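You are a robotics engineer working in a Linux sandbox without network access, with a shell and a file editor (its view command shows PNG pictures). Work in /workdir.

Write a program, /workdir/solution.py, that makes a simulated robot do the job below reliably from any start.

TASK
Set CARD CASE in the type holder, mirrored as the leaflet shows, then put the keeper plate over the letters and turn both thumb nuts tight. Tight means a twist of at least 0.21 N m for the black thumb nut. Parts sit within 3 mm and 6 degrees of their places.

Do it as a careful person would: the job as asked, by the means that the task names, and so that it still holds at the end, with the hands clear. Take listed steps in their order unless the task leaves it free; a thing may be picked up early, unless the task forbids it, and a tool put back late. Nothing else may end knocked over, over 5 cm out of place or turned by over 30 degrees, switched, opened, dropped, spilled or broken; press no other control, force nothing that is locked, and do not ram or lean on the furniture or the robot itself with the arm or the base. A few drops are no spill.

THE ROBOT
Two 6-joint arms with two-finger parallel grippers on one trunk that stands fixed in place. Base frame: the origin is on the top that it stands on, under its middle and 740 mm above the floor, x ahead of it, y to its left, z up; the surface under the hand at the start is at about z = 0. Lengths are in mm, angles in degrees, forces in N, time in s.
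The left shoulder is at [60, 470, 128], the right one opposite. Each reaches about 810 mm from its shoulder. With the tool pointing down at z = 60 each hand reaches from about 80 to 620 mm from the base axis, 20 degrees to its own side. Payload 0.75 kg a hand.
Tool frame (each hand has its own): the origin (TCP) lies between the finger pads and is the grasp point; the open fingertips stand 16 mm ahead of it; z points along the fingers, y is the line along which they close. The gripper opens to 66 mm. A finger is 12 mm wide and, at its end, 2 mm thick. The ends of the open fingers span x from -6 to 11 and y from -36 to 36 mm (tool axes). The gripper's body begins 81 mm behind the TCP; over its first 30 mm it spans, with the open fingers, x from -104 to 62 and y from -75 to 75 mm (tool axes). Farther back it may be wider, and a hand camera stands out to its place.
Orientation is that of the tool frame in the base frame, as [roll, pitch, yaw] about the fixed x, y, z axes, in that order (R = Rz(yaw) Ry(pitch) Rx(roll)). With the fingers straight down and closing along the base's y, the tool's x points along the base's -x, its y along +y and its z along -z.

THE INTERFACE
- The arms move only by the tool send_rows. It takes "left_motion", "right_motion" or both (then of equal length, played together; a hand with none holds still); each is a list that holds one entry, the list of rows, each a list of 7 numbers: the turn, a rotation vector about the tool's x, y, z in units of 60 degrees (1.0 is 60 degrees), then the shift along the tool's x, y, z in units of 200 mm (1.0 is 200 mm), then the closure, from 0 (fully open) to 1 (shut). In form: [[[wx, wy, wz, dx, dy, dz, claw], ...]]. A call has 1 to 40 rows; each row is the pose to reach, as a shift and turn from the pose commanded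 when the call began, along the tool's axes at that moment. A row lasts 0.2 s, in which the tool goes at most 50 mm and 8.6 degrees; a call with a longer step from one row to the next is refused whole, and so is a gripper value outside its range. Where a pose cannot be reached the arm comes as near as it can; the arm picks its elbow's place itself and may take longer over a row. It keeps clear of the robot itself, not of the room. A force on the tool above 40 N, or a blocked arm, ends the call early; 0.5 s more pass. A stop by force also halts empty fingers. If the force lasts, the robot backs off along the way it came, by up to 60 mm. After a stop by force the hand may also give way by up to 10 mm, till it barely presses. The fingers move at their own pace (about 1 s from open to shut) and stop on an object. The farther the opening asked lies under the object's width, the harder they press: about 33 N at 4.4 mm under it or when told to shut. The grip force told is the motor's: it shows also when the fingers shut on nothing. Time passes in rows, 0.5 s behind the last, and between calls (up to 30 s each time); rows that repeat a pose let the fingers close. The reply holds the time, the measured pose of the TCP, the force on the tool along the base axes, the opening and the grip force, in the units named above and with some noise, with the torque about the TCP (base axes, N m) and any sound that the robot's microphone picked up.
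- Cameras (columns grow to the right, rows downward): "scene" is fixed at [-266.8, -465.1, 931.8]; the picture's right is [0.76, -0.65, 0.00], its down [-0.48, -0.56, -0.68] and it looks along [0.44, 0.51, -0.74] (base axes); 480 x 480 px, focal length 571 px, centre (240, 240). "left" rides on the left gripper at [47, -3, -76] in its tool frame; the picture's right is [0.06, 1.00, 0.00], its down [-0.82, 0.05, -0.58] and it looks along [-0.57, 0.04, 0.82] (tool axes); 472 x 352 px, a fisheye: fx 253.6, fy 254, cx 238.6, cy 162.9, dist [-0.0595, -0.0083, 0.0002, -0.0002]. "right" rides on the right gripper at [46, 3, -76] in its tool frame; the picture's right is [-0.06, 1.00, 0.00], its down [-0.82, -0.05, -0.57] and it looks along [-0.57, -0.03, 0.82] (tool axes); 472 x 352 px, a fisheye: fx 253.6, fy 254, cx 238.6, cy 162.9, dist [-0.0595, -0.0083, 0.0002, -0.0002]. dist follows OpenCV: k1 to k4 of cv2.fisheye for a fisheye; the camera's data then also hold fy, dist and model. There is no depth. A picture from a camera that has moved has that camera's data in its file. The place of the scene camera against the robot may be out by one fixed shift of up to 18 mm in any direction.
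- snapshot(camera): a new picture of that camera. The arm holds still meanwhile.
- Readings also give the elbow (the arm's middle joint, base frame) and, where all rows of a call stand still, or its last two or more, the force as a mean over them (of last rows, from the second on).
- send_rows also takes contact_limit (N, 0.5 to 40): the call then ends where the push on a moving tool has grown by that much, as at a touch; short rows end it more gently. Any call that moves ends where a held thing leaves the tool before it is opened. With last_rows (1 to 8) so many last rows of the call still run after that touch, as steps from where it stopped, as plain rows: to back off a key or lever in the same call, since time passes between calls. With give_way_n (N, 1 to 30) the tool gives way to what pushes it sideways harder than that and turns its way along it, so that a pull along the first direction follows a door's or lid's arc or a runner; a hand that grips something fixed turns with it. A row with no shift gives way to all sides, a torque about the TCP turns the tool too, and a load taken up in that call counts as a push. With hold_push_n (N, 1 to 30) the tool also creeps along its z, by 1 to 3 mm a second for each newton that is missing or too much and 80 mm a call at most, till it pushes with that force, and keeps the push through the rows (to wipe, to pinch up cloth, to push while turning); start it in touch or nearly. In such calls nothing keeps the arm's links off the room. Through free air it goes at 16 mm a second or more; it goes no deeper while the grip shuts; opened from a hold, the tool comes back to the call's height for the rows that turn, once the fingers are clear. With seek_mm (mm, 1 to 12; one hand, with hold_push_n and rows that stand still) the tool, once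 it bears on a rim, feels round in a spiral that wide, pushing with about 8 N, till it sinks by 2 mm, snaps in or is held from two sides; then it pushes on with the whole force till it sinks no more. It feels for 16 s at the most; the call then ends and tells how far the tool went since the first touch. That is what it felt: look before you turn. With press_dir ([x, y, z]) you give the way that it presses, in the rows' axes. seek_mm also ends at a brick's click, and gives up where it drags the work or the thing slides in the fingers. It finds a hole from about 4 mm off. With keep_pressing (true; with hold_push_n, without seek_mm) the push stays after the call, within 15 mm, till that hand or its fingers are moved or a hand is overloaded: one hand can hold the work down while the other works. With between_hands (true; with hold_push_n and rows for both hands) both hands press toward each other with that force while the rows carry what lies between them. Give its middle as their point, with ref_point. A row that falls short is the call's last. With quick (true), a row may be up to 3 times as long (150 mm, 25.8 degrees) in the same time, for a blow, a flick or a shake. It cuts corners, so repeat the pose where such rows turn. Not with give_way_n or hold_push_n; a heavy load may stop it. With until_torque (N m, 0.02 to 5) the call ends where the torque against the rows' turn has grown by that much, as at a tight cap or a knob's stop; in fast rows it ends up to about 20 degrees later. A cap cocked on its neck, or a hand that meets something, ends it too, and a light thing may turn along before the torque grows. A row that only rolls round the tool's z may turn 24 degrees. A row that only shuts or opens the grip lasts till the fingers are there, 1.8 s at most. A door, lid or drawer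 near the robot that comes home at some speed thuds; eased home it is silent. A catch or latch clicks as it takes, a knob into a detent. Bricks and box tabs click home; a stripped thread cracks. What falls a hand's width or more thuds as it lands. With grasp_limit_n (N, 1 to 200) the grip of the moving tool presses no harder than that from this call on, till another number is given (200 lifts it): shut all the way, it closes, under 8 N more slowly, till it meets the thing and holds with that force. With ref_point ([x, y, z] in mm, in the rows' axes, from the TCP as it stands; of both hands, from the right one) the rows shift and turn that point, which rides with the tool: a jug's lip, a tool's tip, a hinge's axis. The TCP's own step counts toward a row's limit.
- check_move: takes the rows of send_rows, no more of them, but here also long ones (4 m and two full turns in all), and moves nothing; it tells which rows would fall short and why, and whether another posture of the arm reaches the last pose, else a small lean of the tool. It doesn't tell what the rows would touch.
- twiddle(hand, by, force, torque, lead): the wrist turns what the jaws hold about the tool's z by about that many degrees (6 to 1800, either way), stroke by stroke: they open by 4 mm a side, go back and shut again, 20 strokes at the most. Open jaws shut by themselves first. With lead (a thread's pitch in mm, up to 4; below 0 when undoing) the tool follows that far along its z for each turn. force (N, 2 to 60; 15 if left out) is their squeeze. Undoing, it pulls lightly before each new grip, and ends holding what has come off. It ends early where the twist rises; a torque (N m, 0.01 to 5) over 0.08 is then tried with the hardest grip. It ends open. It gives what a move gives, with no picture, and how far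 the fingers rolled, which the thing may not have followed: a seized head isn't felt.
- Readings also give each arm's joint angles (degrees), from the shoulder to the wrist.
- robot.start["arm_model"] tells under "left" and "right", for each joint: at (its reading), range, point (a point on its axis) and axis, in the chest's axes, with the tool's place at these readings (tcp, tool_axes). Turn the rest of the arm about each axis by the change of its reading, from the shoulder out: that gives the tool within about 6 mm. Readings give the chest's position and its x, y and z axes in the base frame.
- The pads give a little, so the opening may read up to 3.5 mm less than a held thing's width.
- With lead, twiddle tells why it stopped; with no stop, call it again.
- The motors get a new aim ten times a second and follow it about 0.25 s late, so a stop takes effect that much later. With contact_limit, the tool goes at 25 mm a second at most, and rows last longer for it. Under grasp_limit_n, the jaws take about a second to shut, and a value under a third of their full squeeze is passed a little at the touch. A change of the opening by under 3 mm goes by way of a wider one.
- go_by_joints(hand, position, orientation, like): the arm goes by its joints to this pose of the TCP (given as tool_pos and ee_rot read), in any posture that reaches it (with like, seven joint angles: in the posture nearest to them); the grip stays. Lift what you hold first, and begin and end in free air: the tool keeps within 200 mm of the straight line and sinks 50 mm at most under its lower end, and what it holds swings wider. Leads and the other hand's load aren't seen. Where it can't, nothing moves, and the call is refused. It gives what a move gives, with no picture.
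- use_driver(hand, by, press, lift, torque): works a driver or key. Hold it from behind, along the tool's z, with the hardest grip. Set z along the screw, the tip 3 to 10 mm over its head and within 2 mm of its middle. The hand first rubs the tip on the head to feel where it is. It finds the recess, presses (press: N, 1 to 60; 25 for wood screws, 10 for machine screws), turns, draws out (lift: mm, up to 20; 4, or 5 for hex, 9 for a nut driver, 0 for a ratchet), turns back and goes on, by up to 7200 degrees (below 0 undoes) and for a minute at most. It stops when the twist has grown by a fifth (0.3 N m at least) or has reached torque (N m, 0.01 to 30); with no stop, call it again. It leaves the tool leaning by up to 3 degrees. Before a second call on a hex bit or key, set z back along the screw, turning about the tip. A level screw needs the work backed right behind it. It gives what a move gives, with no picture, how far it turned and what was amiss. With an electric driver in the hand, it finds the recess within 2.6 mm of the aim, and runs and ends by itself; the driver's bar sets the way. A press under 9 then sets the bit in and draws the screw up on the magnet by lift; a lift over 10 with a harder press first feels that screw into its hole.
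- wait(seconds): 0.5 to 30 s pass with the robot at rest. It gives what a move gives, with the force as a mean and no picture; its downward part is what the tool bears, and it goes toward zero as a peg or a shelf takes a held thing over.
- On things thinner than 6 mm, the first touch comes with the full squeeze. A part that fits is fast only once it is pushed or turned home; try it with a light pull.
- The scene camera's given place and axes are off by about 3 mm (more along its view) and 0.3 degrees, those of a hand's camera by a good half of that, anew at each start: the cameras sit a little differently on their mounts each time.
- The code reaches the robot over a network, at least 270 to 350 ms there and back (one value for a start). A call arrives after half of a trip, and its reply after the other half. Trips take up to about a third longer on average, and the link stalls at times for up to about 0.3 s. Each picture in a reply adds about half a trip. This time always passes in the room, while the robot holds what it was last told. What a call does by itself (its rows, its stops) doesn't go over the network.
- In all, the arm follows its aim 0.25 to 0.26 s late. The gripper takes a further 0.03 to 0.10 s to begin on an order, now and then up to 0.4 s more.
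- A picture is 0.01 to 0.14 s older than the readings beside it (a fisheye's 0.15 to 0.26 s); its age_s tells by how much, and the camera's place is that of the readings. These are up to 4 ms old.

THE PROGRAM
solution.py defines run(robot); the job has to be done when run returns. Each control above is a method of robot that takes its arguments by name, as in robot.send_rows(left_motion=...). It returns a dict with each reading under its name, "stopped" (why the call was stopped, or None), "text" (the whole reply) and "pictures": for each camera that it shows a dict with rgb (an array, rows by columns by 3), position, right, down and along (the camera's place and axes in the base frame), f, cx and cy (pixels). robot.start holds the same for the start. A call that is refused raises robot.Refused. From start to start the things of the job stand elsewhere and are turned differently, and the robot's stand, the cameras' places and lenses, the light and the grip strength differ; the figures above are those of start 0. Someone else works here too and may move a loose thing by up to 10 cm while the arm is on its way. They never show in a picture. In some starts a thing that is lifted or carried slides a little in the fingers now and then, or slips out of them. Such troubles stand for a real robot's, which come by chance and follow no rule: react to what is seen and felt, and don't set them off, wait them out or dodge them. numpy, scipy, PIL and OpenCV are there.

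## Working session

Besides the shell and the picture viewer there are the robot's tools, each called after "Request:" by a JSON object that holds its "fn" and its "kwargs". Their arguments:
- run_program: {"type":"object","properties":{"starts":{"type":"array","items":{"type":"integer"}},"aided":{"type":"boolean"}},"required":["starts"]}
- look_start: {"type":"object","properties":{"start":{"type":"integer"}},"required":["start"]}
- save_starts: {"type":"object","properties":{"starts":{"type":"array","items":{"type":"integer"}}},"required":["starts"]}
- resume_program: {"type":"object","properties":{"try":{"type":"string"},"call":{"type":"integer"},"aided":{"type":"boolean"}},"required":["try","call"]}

Start 0 reads:
clock: 0.0
left_tool_pos: [318.3, 343.1, 322.5]
left_ee_rot: [179.6, -1.0, 179.9]
left_wrist_force: [-0.4, 0.1, 0.2]
left_torque: [0.0, 0.0, -0.04]
left_gripper_width: 66.0
left_grasp_force: 0.1
left_joint angles: [26.1, -10.3, 0.0, 83.1, 0.0, 108.3, 26.0]
left_elbow: [65.1, 468.0, 434.0]
right_tool_pos: [395.1, -469.9, 202.5]
right_ee_rot: [-179.9, -1.0, -179.7]
right_wrist_force: [0.1, -0.2, -0.2]
right_torque: [-0.02, 0.0, 0.02]
right_gripper_width: 66.0
right_grasp_force: 0.0
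right_joint angles: [0.1, -3.7, 0.0, 99.2, -0.1, 85.5, -0.3]
right_elbow: [100.1, -470.0, 431.0]
chest position: [-0.0, 0.0, 128.0]
chest axes: [[1.0, 0.0, 0.0], [0.0, 1.0, 0.0], [0.0, 0.0, 1.0]]
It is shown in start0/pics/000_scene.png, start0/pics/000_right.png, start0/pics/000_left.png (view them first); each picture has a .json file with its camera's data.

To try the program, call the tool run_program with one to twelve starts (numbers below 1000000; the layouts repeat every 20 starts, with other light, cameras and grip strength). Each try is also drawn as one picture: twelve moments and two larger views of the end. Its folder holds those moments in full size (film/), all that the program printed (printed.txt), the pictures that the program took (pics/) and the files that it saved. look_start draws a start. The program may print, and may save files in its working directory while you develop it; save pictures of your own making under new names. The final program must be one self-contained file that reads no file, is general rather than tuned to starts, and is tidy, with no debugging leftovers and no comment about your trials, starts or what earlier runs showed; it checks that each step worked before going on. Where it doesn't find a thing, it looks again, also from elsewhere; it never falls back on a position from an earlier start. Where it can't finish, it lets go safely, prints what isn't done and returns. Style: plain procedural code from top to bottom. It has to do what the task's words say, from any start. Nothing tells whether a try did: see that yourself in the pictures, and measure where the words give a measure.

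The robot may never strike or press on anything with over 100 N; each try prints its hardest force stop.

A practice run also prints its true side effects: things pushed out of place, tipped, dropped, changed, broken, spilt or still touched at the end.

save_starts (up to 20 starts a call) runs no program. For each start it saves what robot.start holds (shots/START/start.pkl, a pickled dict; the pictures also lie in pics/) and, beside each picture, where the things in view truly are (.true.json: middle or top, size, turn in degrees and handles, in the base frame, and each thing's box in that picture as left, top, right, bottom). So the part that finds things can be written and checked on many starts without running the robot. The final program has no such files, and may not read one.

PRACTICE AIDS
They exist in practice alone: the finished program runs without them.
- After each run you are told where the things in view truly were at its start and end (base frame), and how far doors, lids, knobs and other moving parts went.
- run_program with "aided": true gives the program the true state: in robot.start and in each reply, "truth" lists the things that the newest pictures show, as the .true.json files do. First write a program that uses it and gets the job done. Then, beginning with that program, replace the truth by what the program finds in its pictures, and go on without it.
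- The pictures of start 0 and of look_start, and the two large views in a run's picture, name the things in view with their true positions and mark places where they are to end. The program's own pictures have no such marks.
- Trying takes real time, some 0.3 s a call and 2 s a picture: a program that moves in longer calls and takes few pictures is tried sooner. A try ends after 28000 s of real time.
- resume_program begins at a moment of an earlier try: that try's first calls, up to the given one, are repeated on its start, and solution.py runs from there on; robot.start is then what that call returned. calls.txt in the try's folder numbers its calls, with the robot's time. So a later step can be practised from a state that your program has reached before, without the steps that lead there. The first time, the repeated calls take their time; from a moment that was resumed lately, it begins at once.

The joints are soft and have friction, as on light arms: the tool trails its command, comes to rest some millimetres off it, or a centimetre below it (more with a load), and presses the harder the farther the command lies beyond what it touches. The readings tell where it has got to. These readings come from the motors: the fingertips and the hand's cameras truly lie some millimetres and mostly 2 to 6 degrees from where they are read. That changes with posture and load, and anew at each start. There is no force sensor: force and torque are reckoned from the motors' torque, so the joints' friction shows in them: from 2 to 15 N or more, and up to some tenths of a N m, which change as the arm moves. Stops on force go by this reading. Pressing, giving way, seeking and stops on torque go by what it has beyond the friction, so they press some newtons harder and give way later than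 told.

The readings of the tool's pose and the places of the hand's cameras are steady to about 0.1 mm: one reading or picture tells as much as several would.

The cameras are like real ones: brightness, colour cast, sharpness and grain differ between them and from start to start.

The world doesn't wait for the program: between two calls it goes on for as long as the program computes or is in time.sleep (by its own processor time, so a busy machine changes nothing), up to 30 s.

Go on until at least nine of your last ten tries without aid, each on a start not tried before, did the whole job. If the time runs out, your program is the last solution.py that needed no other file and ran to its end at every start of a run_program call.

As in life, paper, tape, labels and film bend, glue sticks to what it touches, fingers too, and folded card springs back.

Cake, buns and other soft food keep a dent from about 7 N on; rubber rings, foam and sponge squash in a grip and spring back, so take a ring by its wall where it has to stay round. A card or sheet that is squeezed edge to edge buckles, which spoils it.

```bash
cd /workdir; ls -laR . | head -50; cat start0/pics/*.json; nproc; free -g
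```

```text
.:
total 16
drwxr-xr-x  4 agent agent 4096 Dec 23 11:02 .
drwxr-xr-x 22 root  root  4096 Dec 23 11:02 ..
drwxr-xr-x  2 agent agent 4096 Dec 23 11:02 pics
drwxr-xr-x  3 agent agent 4096 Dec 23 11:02 start0

./pics:
total 8
drwxr-xr-x 2 agent agent 4096 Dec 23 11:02 .
drwxr-xr-x 4 agent agent 4096 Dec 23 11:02 ..

./start0:
total 12
drwxr-xr-x 3 agent agent 4096 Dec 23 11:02 .
drwxr-xr-x 4 agent agent 4096 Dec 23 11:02 ..
drwxr-xr-x 2 agent agent 4096 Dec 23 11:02 pics

./start0/pics:
total 856
drwxr-xr-x 2 agent agent   4096 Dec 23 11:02 .
drwxr-xr-x 3 agent agent   4096 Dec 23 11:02 ..
-rw-r--r-- 1 agent agent    272 Jan  1  1970 000_left.json
-rw-r--r-- 1 agent agent 258830 Jan  1  1970 000_left.png
-rw-r--r-- 1 agent agent    275 Jan  1  1970 000_right.json
-rw-r--r-- 1 agent agent 208887 Jan  1  1970 000_right.png
-rw-r--r-- 1 agent agent    197 Jan  1  1970 000_scene.json
-rw-r--r-- 1 agent agent 381455 Jan  1  1970 000_scene.png
{"position": [274.7, 341.3, 399.2], "right": [-0.0596, 0.9982, 0.0083], "down": [0.8269, 0.0448, 0.5606], "along": [0.5593, 0.0402, -0.828], "f": 253.6, "cx": 238.6, "cy": 162.9, "fy": 254.0, "dist": [-0.0595, -0.0083, 0.0002, -0.0002], "model": "fisheye", "age_s": 0.182}{"position": [350.7, -466.8, 279.8], "right": [0.0532, 0.9986, -0.0033], "down": [0.8278, -0.0423, 0.5594], "along": [0.5586, -0.0325, -0.8289], "f": 253.6, "cx": 238.6, "cy": 162.9, "fy": 254.0, "dist": [-0.0595, -0.0083, 0.0002, -0.0002], "model": "fisheye", "age_s": 0.18}{"position": [-266.8, -465.1, 931.8], "right": [0.7601, -0.6499, 0.0], "down": [-0.4792, -0.5605, -0.6754], "along": [0.4389, 0.5133, -0.7375], "f": 570.6, "cx": 240.0, "cy": 240.0, "age_s": 0.087}2
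               total        used        free      shared  buff/cache   available
Mem:               3           0           3           0           0           3
Swap:              0           0           0
```

View /workdir/start0/pics/000_scene.png

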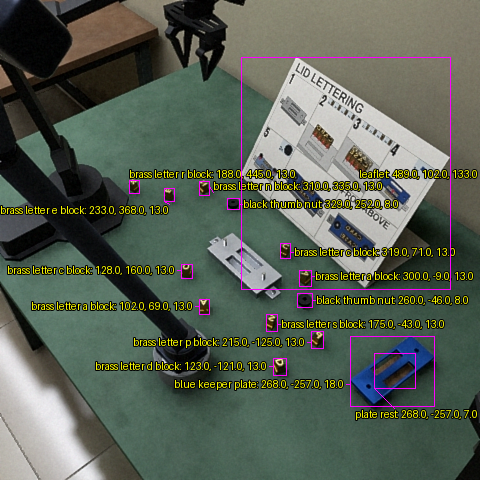

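View /workdir/start0/pics/000_right.png

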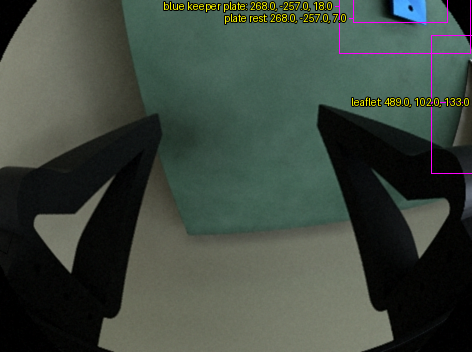

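View /workdir/start0/pics/000_left.png

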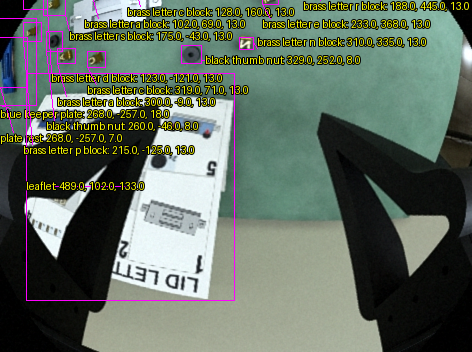

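Request:
{"fn": "save_starts", "kwargs": {"starts": [0,1,2,3,4,5,6,7,8,9,10,11,12,13,14,15,16,17,18,19]}}

```text
shots/0: start.pkl, pics/000_scene.true.json, pics/000_right.true.json, pics/000_left.true.json
shots/1: start.pkl, pics/000_scene.true.json, pics/000_right.true.json, pics/000_left.true.json
shots/2: start.pkl, pics/000_scene.true.json, pics/000_right.true.json, pics/000_left.true.json
shots/3: start.pkl, pics/000_scene.true.json, pics/000_right.true.json, pics/000_left.true.json
shots/4: start.pkl, pics/000_scene.true.json, pics/000_right.true.json, pics/000_left.true.json
shots/5: start.pkl, pics/000_scene.true.json, pics/000_right.true.json, pics/000_left.true.json
shots/6: start.pkl, pics/000_scene.true.json, pics/000_right.true.json, pics/000_left.true.json
shots/7: start.pkl, pics/000_scene.true.json, pics/000_right.true.json, pics/000_left.true.json
shots/8: start.pkl, pics/000_scene.true.json, pics/000_right.true.json, pics/000_left.true.json
shots/9: start.pkl, pics/000_scene.true.json, pics/000_right.true.json, pics/000_left.true.json
shots/10: start.pkl, pics/000_scene.true.json, pics/000_right.true.json, pics/000_left.true.json
shots/11: start.pkl, pics/000_scene.true.json, pics/000_right.true.json, pics/000_left.true.json
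shots/12: start.pkl, pics/000_scene.true.json, pics/000_right.true.json, pics/000_left.true.json
shots/13: start.pkl, pics/000_scene.true.json, pics/000_right.true.json, pics/000_left.true.json
shots/14: start.pkl, pics/000_scene.true.json, pics/000_right.true.json, pics/000_left.true.json
shots/15: start.pkl, pics/000_scene.true.json, pics/000_right.true.json, pics/000_left.true.json
shots/16: start.pkl, pics/000_scene.true.json, pics/000_right.true.json, pics/000_left.true.json
shots/17: start.pkl, pics/000_scene.true.json, pics/000_right.true.json, pics/000_left.true.json
shots/18: start.pkl, pics/000_scene.true.json, pics/000_right.true.json, pics/000_left.true.json
shots/19: start.pkl, pics/000_scene.true.json, pics/000_right.true.json, pics/000_left.true.json
```

Request:
{"fn": "look_start", "kwargs": {"start": 1}}

```text
clock: 0.0
left_tool_pos: [317.4, 153.8, 243.1]
left_ee_rot: [179.1, -0.9, 179.8]
left_wrist_force: [0.7, -0.3, -0.4]
left_torque: [0.01, -0.02, -0.02]
left_gripper_width: 66.0
left_grasp_force: 0.0
left_joint angles: [50.8, 10.6, 0.0, 73.5, 0.1, 97.2, 50.5]
left_elbow: [132.2, 382.1, 412.1]
right_tool_pos: [331.5, -116.3, 221.0]
right_ee_rot: [-179.0, -0.9, -179.6]
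right_wrist_force: [0.4, 0.4, 0.7]
right_torque: [-0.02, -0.01, 0.03]
right_gripper_width: 66.0
right_grasp_force: 0.1
right_joint angles: [52.4, 18.5, 0.0, 66.3, 0.1, 96.5, 52.0]
right_elbow: [152.0, -350.2, 394.0]
chest position: [0.0, -0.1, 128.0]
chest axes: [[1.0, 0.0, 0.0], [0.0, 1.0, 0.0], [0.0, 0.0, 1.0]]
pictures: runs/002_start1/pics/000_scene.png, runs/002_start1/pics/000_right.png, runs/002_start1/pics/000_left.png
```

```bash
cd /workdir; ls shots/0/pics; cat shots/0/pics/000_scene.true.json; echo; cat shots/1/pics/000_scene.true.json; python3 -c "
import pickle
d=pickle.load(open('shots/0/start.pkl','rb'))
for k,v in d.items():
    if k!='pictures': print(k,':',v)
for k,v in d['pictures'].items(): print(k,{a:(b if a!='rgb' else b.shape) for a,b in v.items()})
"; python3 -V; pip list 2>/dev/null; which gcc g++ cc
```

```text
000_left.json
000_left.png
000_left.true.json
000_right.json
000_right.png
000_right.true.json
000_scene.json
000_scene.png
000_scene.true.json
{"time_s": 0.0, "things": [{"name": "brass letter c block", "centre": [128.0, 160.0, 13.0], "size": [16.0, 19.0, 26.0], "yaw": -141.0, "tilt": 0, "foot_top_z": [0.0, 27.0], "box": [181, 264, 192, 278]}, {"name": "brass letter a block", "centre": [102.0, 69.0, 13.0], "size": [17.0, 19.0, 26.0], "yaw": 142.0, "tilt": 0, "foot_top_z": [0.0, 27.0], "box": [199, 299, 209, 314]}, {"name": "brass letter r block", "centre": [188.0, 445.0, 13.0], "size": [15.0, 19.0, 26.0], "yaw": 13.0, "tilt": 0, "foot_top_z": [0.0, 27.0], "box": [129, 180, 139, 193]}, {"name": "brass letter d block", "centre": [123.0, -121.0, 13.0], "size": [16.0, 19.0, 26.0], "yaw": 70.0, "tilt": 0, "foot_top_z": [0.0, 27.0], "box": [273, 358, 286, 375]}, {"name": "brass letter c block", "centre": [319.0, 71.0, 13.0], "size": [16.0,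 19.0, 26.0], "yaw": 107.0, "tilt": 0, "foot_top_z": [0.0, 27.0], "box": [280, 243, 290, 258]}, {"name": "brass letter a block", "centre": [300.0, -9.0, 13.0], "size": [17.0, 19.0, 26.0], "yaw": -175.0, "tilt": 0, "foot_top_z": [0.0, 27.0], "box": [299, 270, 311, 286]}, {"name": "brass letter s block", "centre": [175.0, -43.0, 13.0], "size": [14.0, 19.0, 26.0], "yaw": -72.0, "tilt": 0, "foot_top_z": [0.0, 27.0], "box": [266, 314, 277, 331]}, {"name": "brass letter e block", "centre": [233.0, 368.0, 13.0], "size": [13.0, 19.0, 26.0], "yaw": -156.0, "tilt": 0, "foot_top_z": [0.0, 27.0], "box": [164, 188, 174, 201]}, {"name": "blue keeper plate", "centre": [268.0, -257.0, 18.0], "size": [152.0, 56.0, 8.0], "yaw": -4.0, "tilt": 0, "foot_top_z": [14.0, 22.0], "box": [350, 336, 434, 406]}, {"name": "black thumb nut", "centre": [260.0, -46.0, 8.0], "size": [28.0, 28.0, 15.0], "yaw": -177.0, "tilt": 0, "foot_top_z": [0.0, 15.0], "box": [297, 293, 312, 307]}, {"name": "black thumb nut", "centre": [329.0, 252.0, 8.0], "size": [28.0, 28.0, 15.0], "yaw": 96.0, "tilt": 0, "foot_top_z": [0.0, 15.0], "box": [227, 198, 239, 209]}, {"name": "brass letter n block", "centre": [310.0, 335.0, 13.0], "size": [17.0, 19.0, 26.0], "yaw": -94.0, "tilt": 0, "foot_top_z": [0.0, 27.0], "box": [199, 181, 209, 195]}, {"name": "plate rest", "centre": [268.0, -257.0, 7.0], "size": [40.0, 94.0, 14.0], "yaw": -95.0, "tilt": 0, "foot_top_z": [0.0, 14.0], "box": [374, 353, 415, 388]}, {"name": "leaflet", "centre": [489.0, 102.0, 133.0], "size": [420.0, 193.0, 265.0], "yaw": -94.0, "tilt": 0, "foot_top_z": [0.0, 265.0], "box": [241, 57, 450, 289]}, {"name": "brass letter p block", "centre": [215.0, -125.0, 13.0], "size": [14.0, 19.0, 26.0], "yaw": -85.0, "tilt": 0, "foot_top_z": [0.0, 27.0], "box": [311, 331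, 323, 348]}]}
{"time_s": 0.0, "things": [{"name": "brass letter c block", "centre": [331.0, 213.0, 13.0], "size": [16.0, 19.0, 26.0], "yaw": 177.0, "tilt": 0, "foot_top_z": [0.0, 27.0], "box": [279, 184, 290, 200]}, {"name": "brass letter a block", "centre": [182.0, 16.0, 13.0], "size": [17.0, 19.0, 26.0], "yaw": -164.0, "tilt": 0, "foot_top_z": [0.0, 27.0], "box": [268, 262, 282, 282]}, {"name": "brass letter r block", "centre": [296.0, 228.0, 13.0], "size": [15.0, 19.0, 26.0], "yaw": -82.0, "tilt": 0, "foot_top_z": [0.0, 27.0], "box": [260, 185, 271, 201]}, {"name": "brass letter d block", "centre": [316.0, -100.0, 13.0], "size": [16.0, 19.0, 26.0], "yaw": 63.0, "tilt": 0, "foot_top_z": [0.0, 27.0], "box": [374, 276, 389, 294]}, {"name": "brass letter c block", "centre": [188.0, -164.0, 13.0], "size": [16.0, 19.0, 26.0], "yaw": -84.0, "tilt": 0, "foot_top_z": [0.0, 27.0], "box": [336, 330, 353, 352]}, {"name": "brass letter a block", "centre": [344.0, 129.0, 13.0], "size": [17.0, 19.0, 26.0], "yaw": -157.0, "tilt": 0, "foot_top_z": [0.0, 27.0], "box": [307, 202, 320, 219]}, {"name": "brass letter s block", "centre": [160.0, 254.0, 13.0], "size": [14.0, 19.0, 26.0], "yaw": 18.0, "tilt": 0, "foot_top_z": [0.0, 27.0], "box": [194, 197, 206, 213]}, {"name": "brass letter e block", "centre": [393.0, 245.0, 13.0], "size": [13.0, 19.0, 26.0], "yaw": 10.0, "tilt": 0, "foot_top_z": [0.0, 27.0], "box": [295, 169, 305, 184]}, {"name": "blue keeper plate", "centre": [212.0, -297.0, 18.0], "size": [152.0, 56.0, 8.0], "yaw": 1.0, "tilt": 0, "foot_top_z": [14.0, 22.0], "box": [364, 359, 468, 442]}, {"name": "black thumb nut", "centre": [301.0, 424.0, 8.0], "size": [28.0, 28.0, 15.0], "yaw": -161.0, "tilt": 0, "foot_top_z": [0.0, 15.0], "box": [216, 147, 228, 157]}, {"name": "black thumb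 nut", "centre": [416.0, -247.0, 8.0], "size": [28.0, 28.0, 15.0], "yaw": 104.0, "tilt": 0, "foot_top_z": [0.0, 15.0]}, {"name": "brass letter p block", "centre": [265.0, -175.0, 13.0], "size": [14.0, 19.0, 26.0], "yaw": -85.0, "tilt": 0, "foot_top_z": [0.0, 27.0], "box": [381, 316, 398, 337]}, {"name": "brass letter n block", "centre": [360.0, 285.0, 13.0], "size": [17.0, 19.0, 26.0], "yaw": -94.0, "tilt": 0, "foot_top_z": [0.0, 27.0], "box": [271, 164, 283, 180]}, {"name": "leaflet", "centre": [539.0, 78.0, 133.0], "size": [420.0, 193.0, 265.0], "yaw": -97.0, "tilt": 0, "foot_top_z": [0.0, 265.0], "box": [315, 34, 480, 277]}, {"name": "plate rest", "centre": [212.0, -297.0, 7.0], "size": [40.0, 94.0, 14.0], "yaw": -90.0, "tilt": 0, "foot_top_z": [0.0, 14.0], "box": [398, 380, 452, 421]}]}stopped : None
text : clock: 0.0
left_tool_pos: [318.3, 343.1, 322.5]
left_ee_rot: [179.6, -1.0, 179.9]
left_wrist_force: [-0.4, 0.1, 0.2]
left_torque: [0.0, 0.0, -0.04]
left_gripper_width: 66.0
left_grasp_force: 0.1
left_joint angles: [26.1, -10.3, 0.0, 83.1, 0.0, 108.3, 26.0]
left_elbow: [65.1, 468.0, 434.0]
right_tool_pos: [395.1, -469.9, 202.5]
right_ee_rot: [-179.9, -1.0, -179.7]
right_wrist_force: [0.1, -0.2, -0.2]
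right_torque: [-0.02, 0.0, 0.02]
right_gripper_width: 66.0
right_grasp_force: 0.0
right_joint angles: [0.1, -3.7, 0.0, 99.2, -0.1, 85.5, -0.3]
right_elbow: [100.1, -470.0, 431.0]
chest position: [-0.0, 0.0, 128.0]
chest axes: [[1.0, 0.0, 0.0], [0.0, 1.0, 0.0], [0.0, 0.0, 1.0]]
clock : 0.0
left_tool_pos : [318.3, 343.1, 322.5]
left_ee_rot : [179.6, -1.0, 179.9]
left_wrist_force : [-0.4, 0.1, 0.2]
left_torque : [0.0, 0.0, -0.04]
left_gripper_width : 66.0
left_grasp_force : 0.1
left_joint angles : [26.1, -10.3, 0.0, 83.1, 0.0, 108.3, 26.0]
left_elbow : [65.1, 468.0, 434.0]
right_tool_pos : [395.1, -469.9, 202.5]
right_ee_rot : [-179.9, -1.0, -179.7]
right_wrist_force : [0.1, -0.2, -0.2]
right_torque : [-0.02, 0.0, 0.02]
right_gripper_width : 66.0
right_grasp_force : 0.0
right_joint angles : [0.1, -3.7, 0.0, 99.2, -0.1, 85.5, -0.3]
right_elbow : [100.1, -470.0, 431.0]
chest position : [-0.0, 0.0, 128.0]
chest axes : [[1.0, 0.0, 0.0], [0.0, 1.0, 0.0], [0.0, 0.0, 1.0]]
arm_model : {'left': {'at': [26.13, -10.28, 0.0, 83.13, 0.05, 108.27, 26.02], 'range': [[-175.0, 175.0], [-104.0, 70.0], [0.0, 0.0], [2.0, 178.0], [-175.0, 175.0], [-105.0, 126.0], [-175.0, 175.0]], 'point': [[60.0, 470.0, -48.0], [60.0, 470.0, 0.0], [60.0, 470.0, 0.0], [64.5, 467.8, 305.8], [236.1, 383.6, 364.8], [321.9, 341.5, 394.3], [320.0, 342.4, 289.6]], 'axis': [[0.0, 0.0, -1.0], [0.4404, 0.8978, 0.0], [0.0, 0.0, 0.0], [0.4404, 0.8978, 0.0], [-0.8578, 0.4208, -0.295], [0.4407, 0.8977, -0.0008], [0.0179, -0.0079, 0.9998]], 'slides': [False, False, False, False, False, False, False], 'tcp': [318.4, 343.1, 194.6], 'tool_axes': [[-0.9999, 0.0014, 0.0171], [0.0016, 1.0, 0.0078], [-0.0171, 0.0079, -0.9998]]}, 'right': {'at': [0.08, -3.67, 0.0, 99.24, -0.09, 85.51, -0.26], 'range': [[-175.0, 175.0], [-104.0, 70.0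], [0.0, 0.0], [2.0, 178.0], [-175.0, 175.0], [-105.0, 126.0], [-175.0, 175.0]], 'point': [[60.0, -470.0, -48.0], [60.0, -470.0, 0.0], [60.0, -470.0, 0.0], [100.2, -469.9, 303.2], [299.3, -469.6, 283.8], [398.8, -469.5, 274.1], [396.9, -469.7, 169.4]], 'axis': [[0.0, 0.0, 1.0], [-0.0015, 1.0, 0.0], [0.0, 0.0, 0.0], [-0.0015, 1.0, 0.0], [0.9953, 0.0015, -0.097], [-0.0016, 1.0, -0.0015], [-0.0187, -0.0015, -0.9998]], 'slides': [False, False, False, False, False, False, False], 'tcp': [395.2, -469.8, 74.4], 'tool_axes': [[-0.9998, -0.0053, 0.018], [-0.0053, 1.0, -0.0014], [-0.0179, -0.0015, -0.9998]]}}
scene {'position': array([-266.8, -465.1,  931.8]), 'right': array([ 0.7601, -0.6499,  0.    ]), 'down': array([-0.4792, -0.5605, -0.6754]), 'along': array([ 0.4389,  0.5133, -0.7375]), 'f': 570.6, 'cx': 240.0, 'cy': 240.0, 'age_s': 0.087, 'rgb': (480, 480, 3)}
right {'position': array([ 350.7, -466.8,  279.8]), 'right': array([ 0.0532,  0.9986, -0.0033]), 'down': array([ 0.8278, -0.0423,  0.5594]), 'along': array([ 0.5586, -0.0325, -0.8289]), 'f': 253.6, 'cx': 238.6, 'cy': 162.9, 'fy': 254.0, 'dist': array([-0.0595, -0.0083,  0.0002, -0.0002]), 'model': 'fisheye', 'age_s': 0.18, 'rgb': (352, 472, 3)}
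left {'position': array([274.7, 341.3, 399.2]), 'right': array([-0.0596,  0.9982,  0.0083]), 'down': array([0.8269, 0.0448, 0.5606]), 'along': array([ 0.5593,  0.0402, -0.828 ]), 'f': 253.6, 'cx': 238.6, 'cy': 162.9, 'fy': 254.0, 'dist': array([-0.0595, -0.0083,  0.0002, -0.0002]), 'model': 'fisheye', 'age_s': 0.182, 'rgb': (352, 472, 3)}
Python 3.13.15which: no gcc in (/usr/local/sbin:/usr/local/bin:/usr/sbin:/usr/bin:/sbin:/bin)
which: no g++ in (/usr/local/sbin:/usr/local/bin:/usr/sbin:/usr/bin:/sbin:/bin)
which: no cc in (/usr/local/sbin:/usr/local/bin:/usr/sbin:/usr/bin:/sbin:/bin)
```

View /workdir/runs/002_start1/pics/000_scene.png

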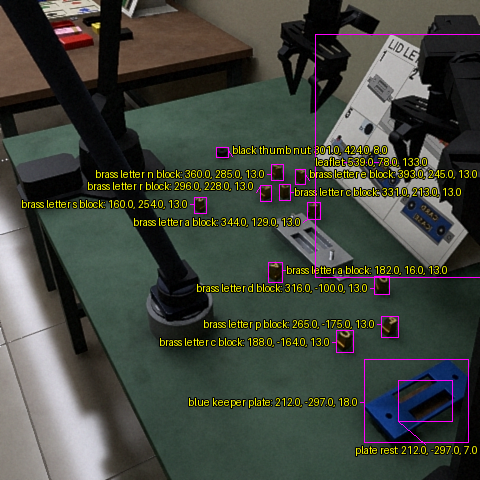

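```bash
cd /workdir; mkdir -p v; python3 -c "
import cv2,numpy as np, scipy, PIL
print(cv2.__version__,np.__version__,scipy.__version__,PIL.__version__)
im=cv2.imread('shots/0/pics/000_scene.png')
cv2.imwrite('v/a.png',cv2.resize(im[40:420,100:480],None,fx=3,fy=3,interpolation=cv2.INTER_CUBIC))
for k in range(2):
  ims=[cv2.imread(f'shots/{i}/pics/000_scene.png') for i in range(k*10,k*10+10)]+[np.zeros((480,480,3),np.uint8)]*2
  cv2.imwrite(f'v/m{k}.png',np.vstack([np.hstack(ims[r*4:r*4+4]) for r in range(3)]))
"; python3 - <<E
import pkgutil
print([m.name for m in pkgutil.iter_modules() if 'site-packages' in str(m.module_finder)])
E
```

```text
4.12.0 2.3.5 1.16.1 12.3.0
['OpenGL', 'PIL', 'absl', 'etils', 'fsspec', 'glfw', 'importlib_resources', 'mujoco', 'numpy', 'scipy', 'typing_extensions', 'zipp']
```

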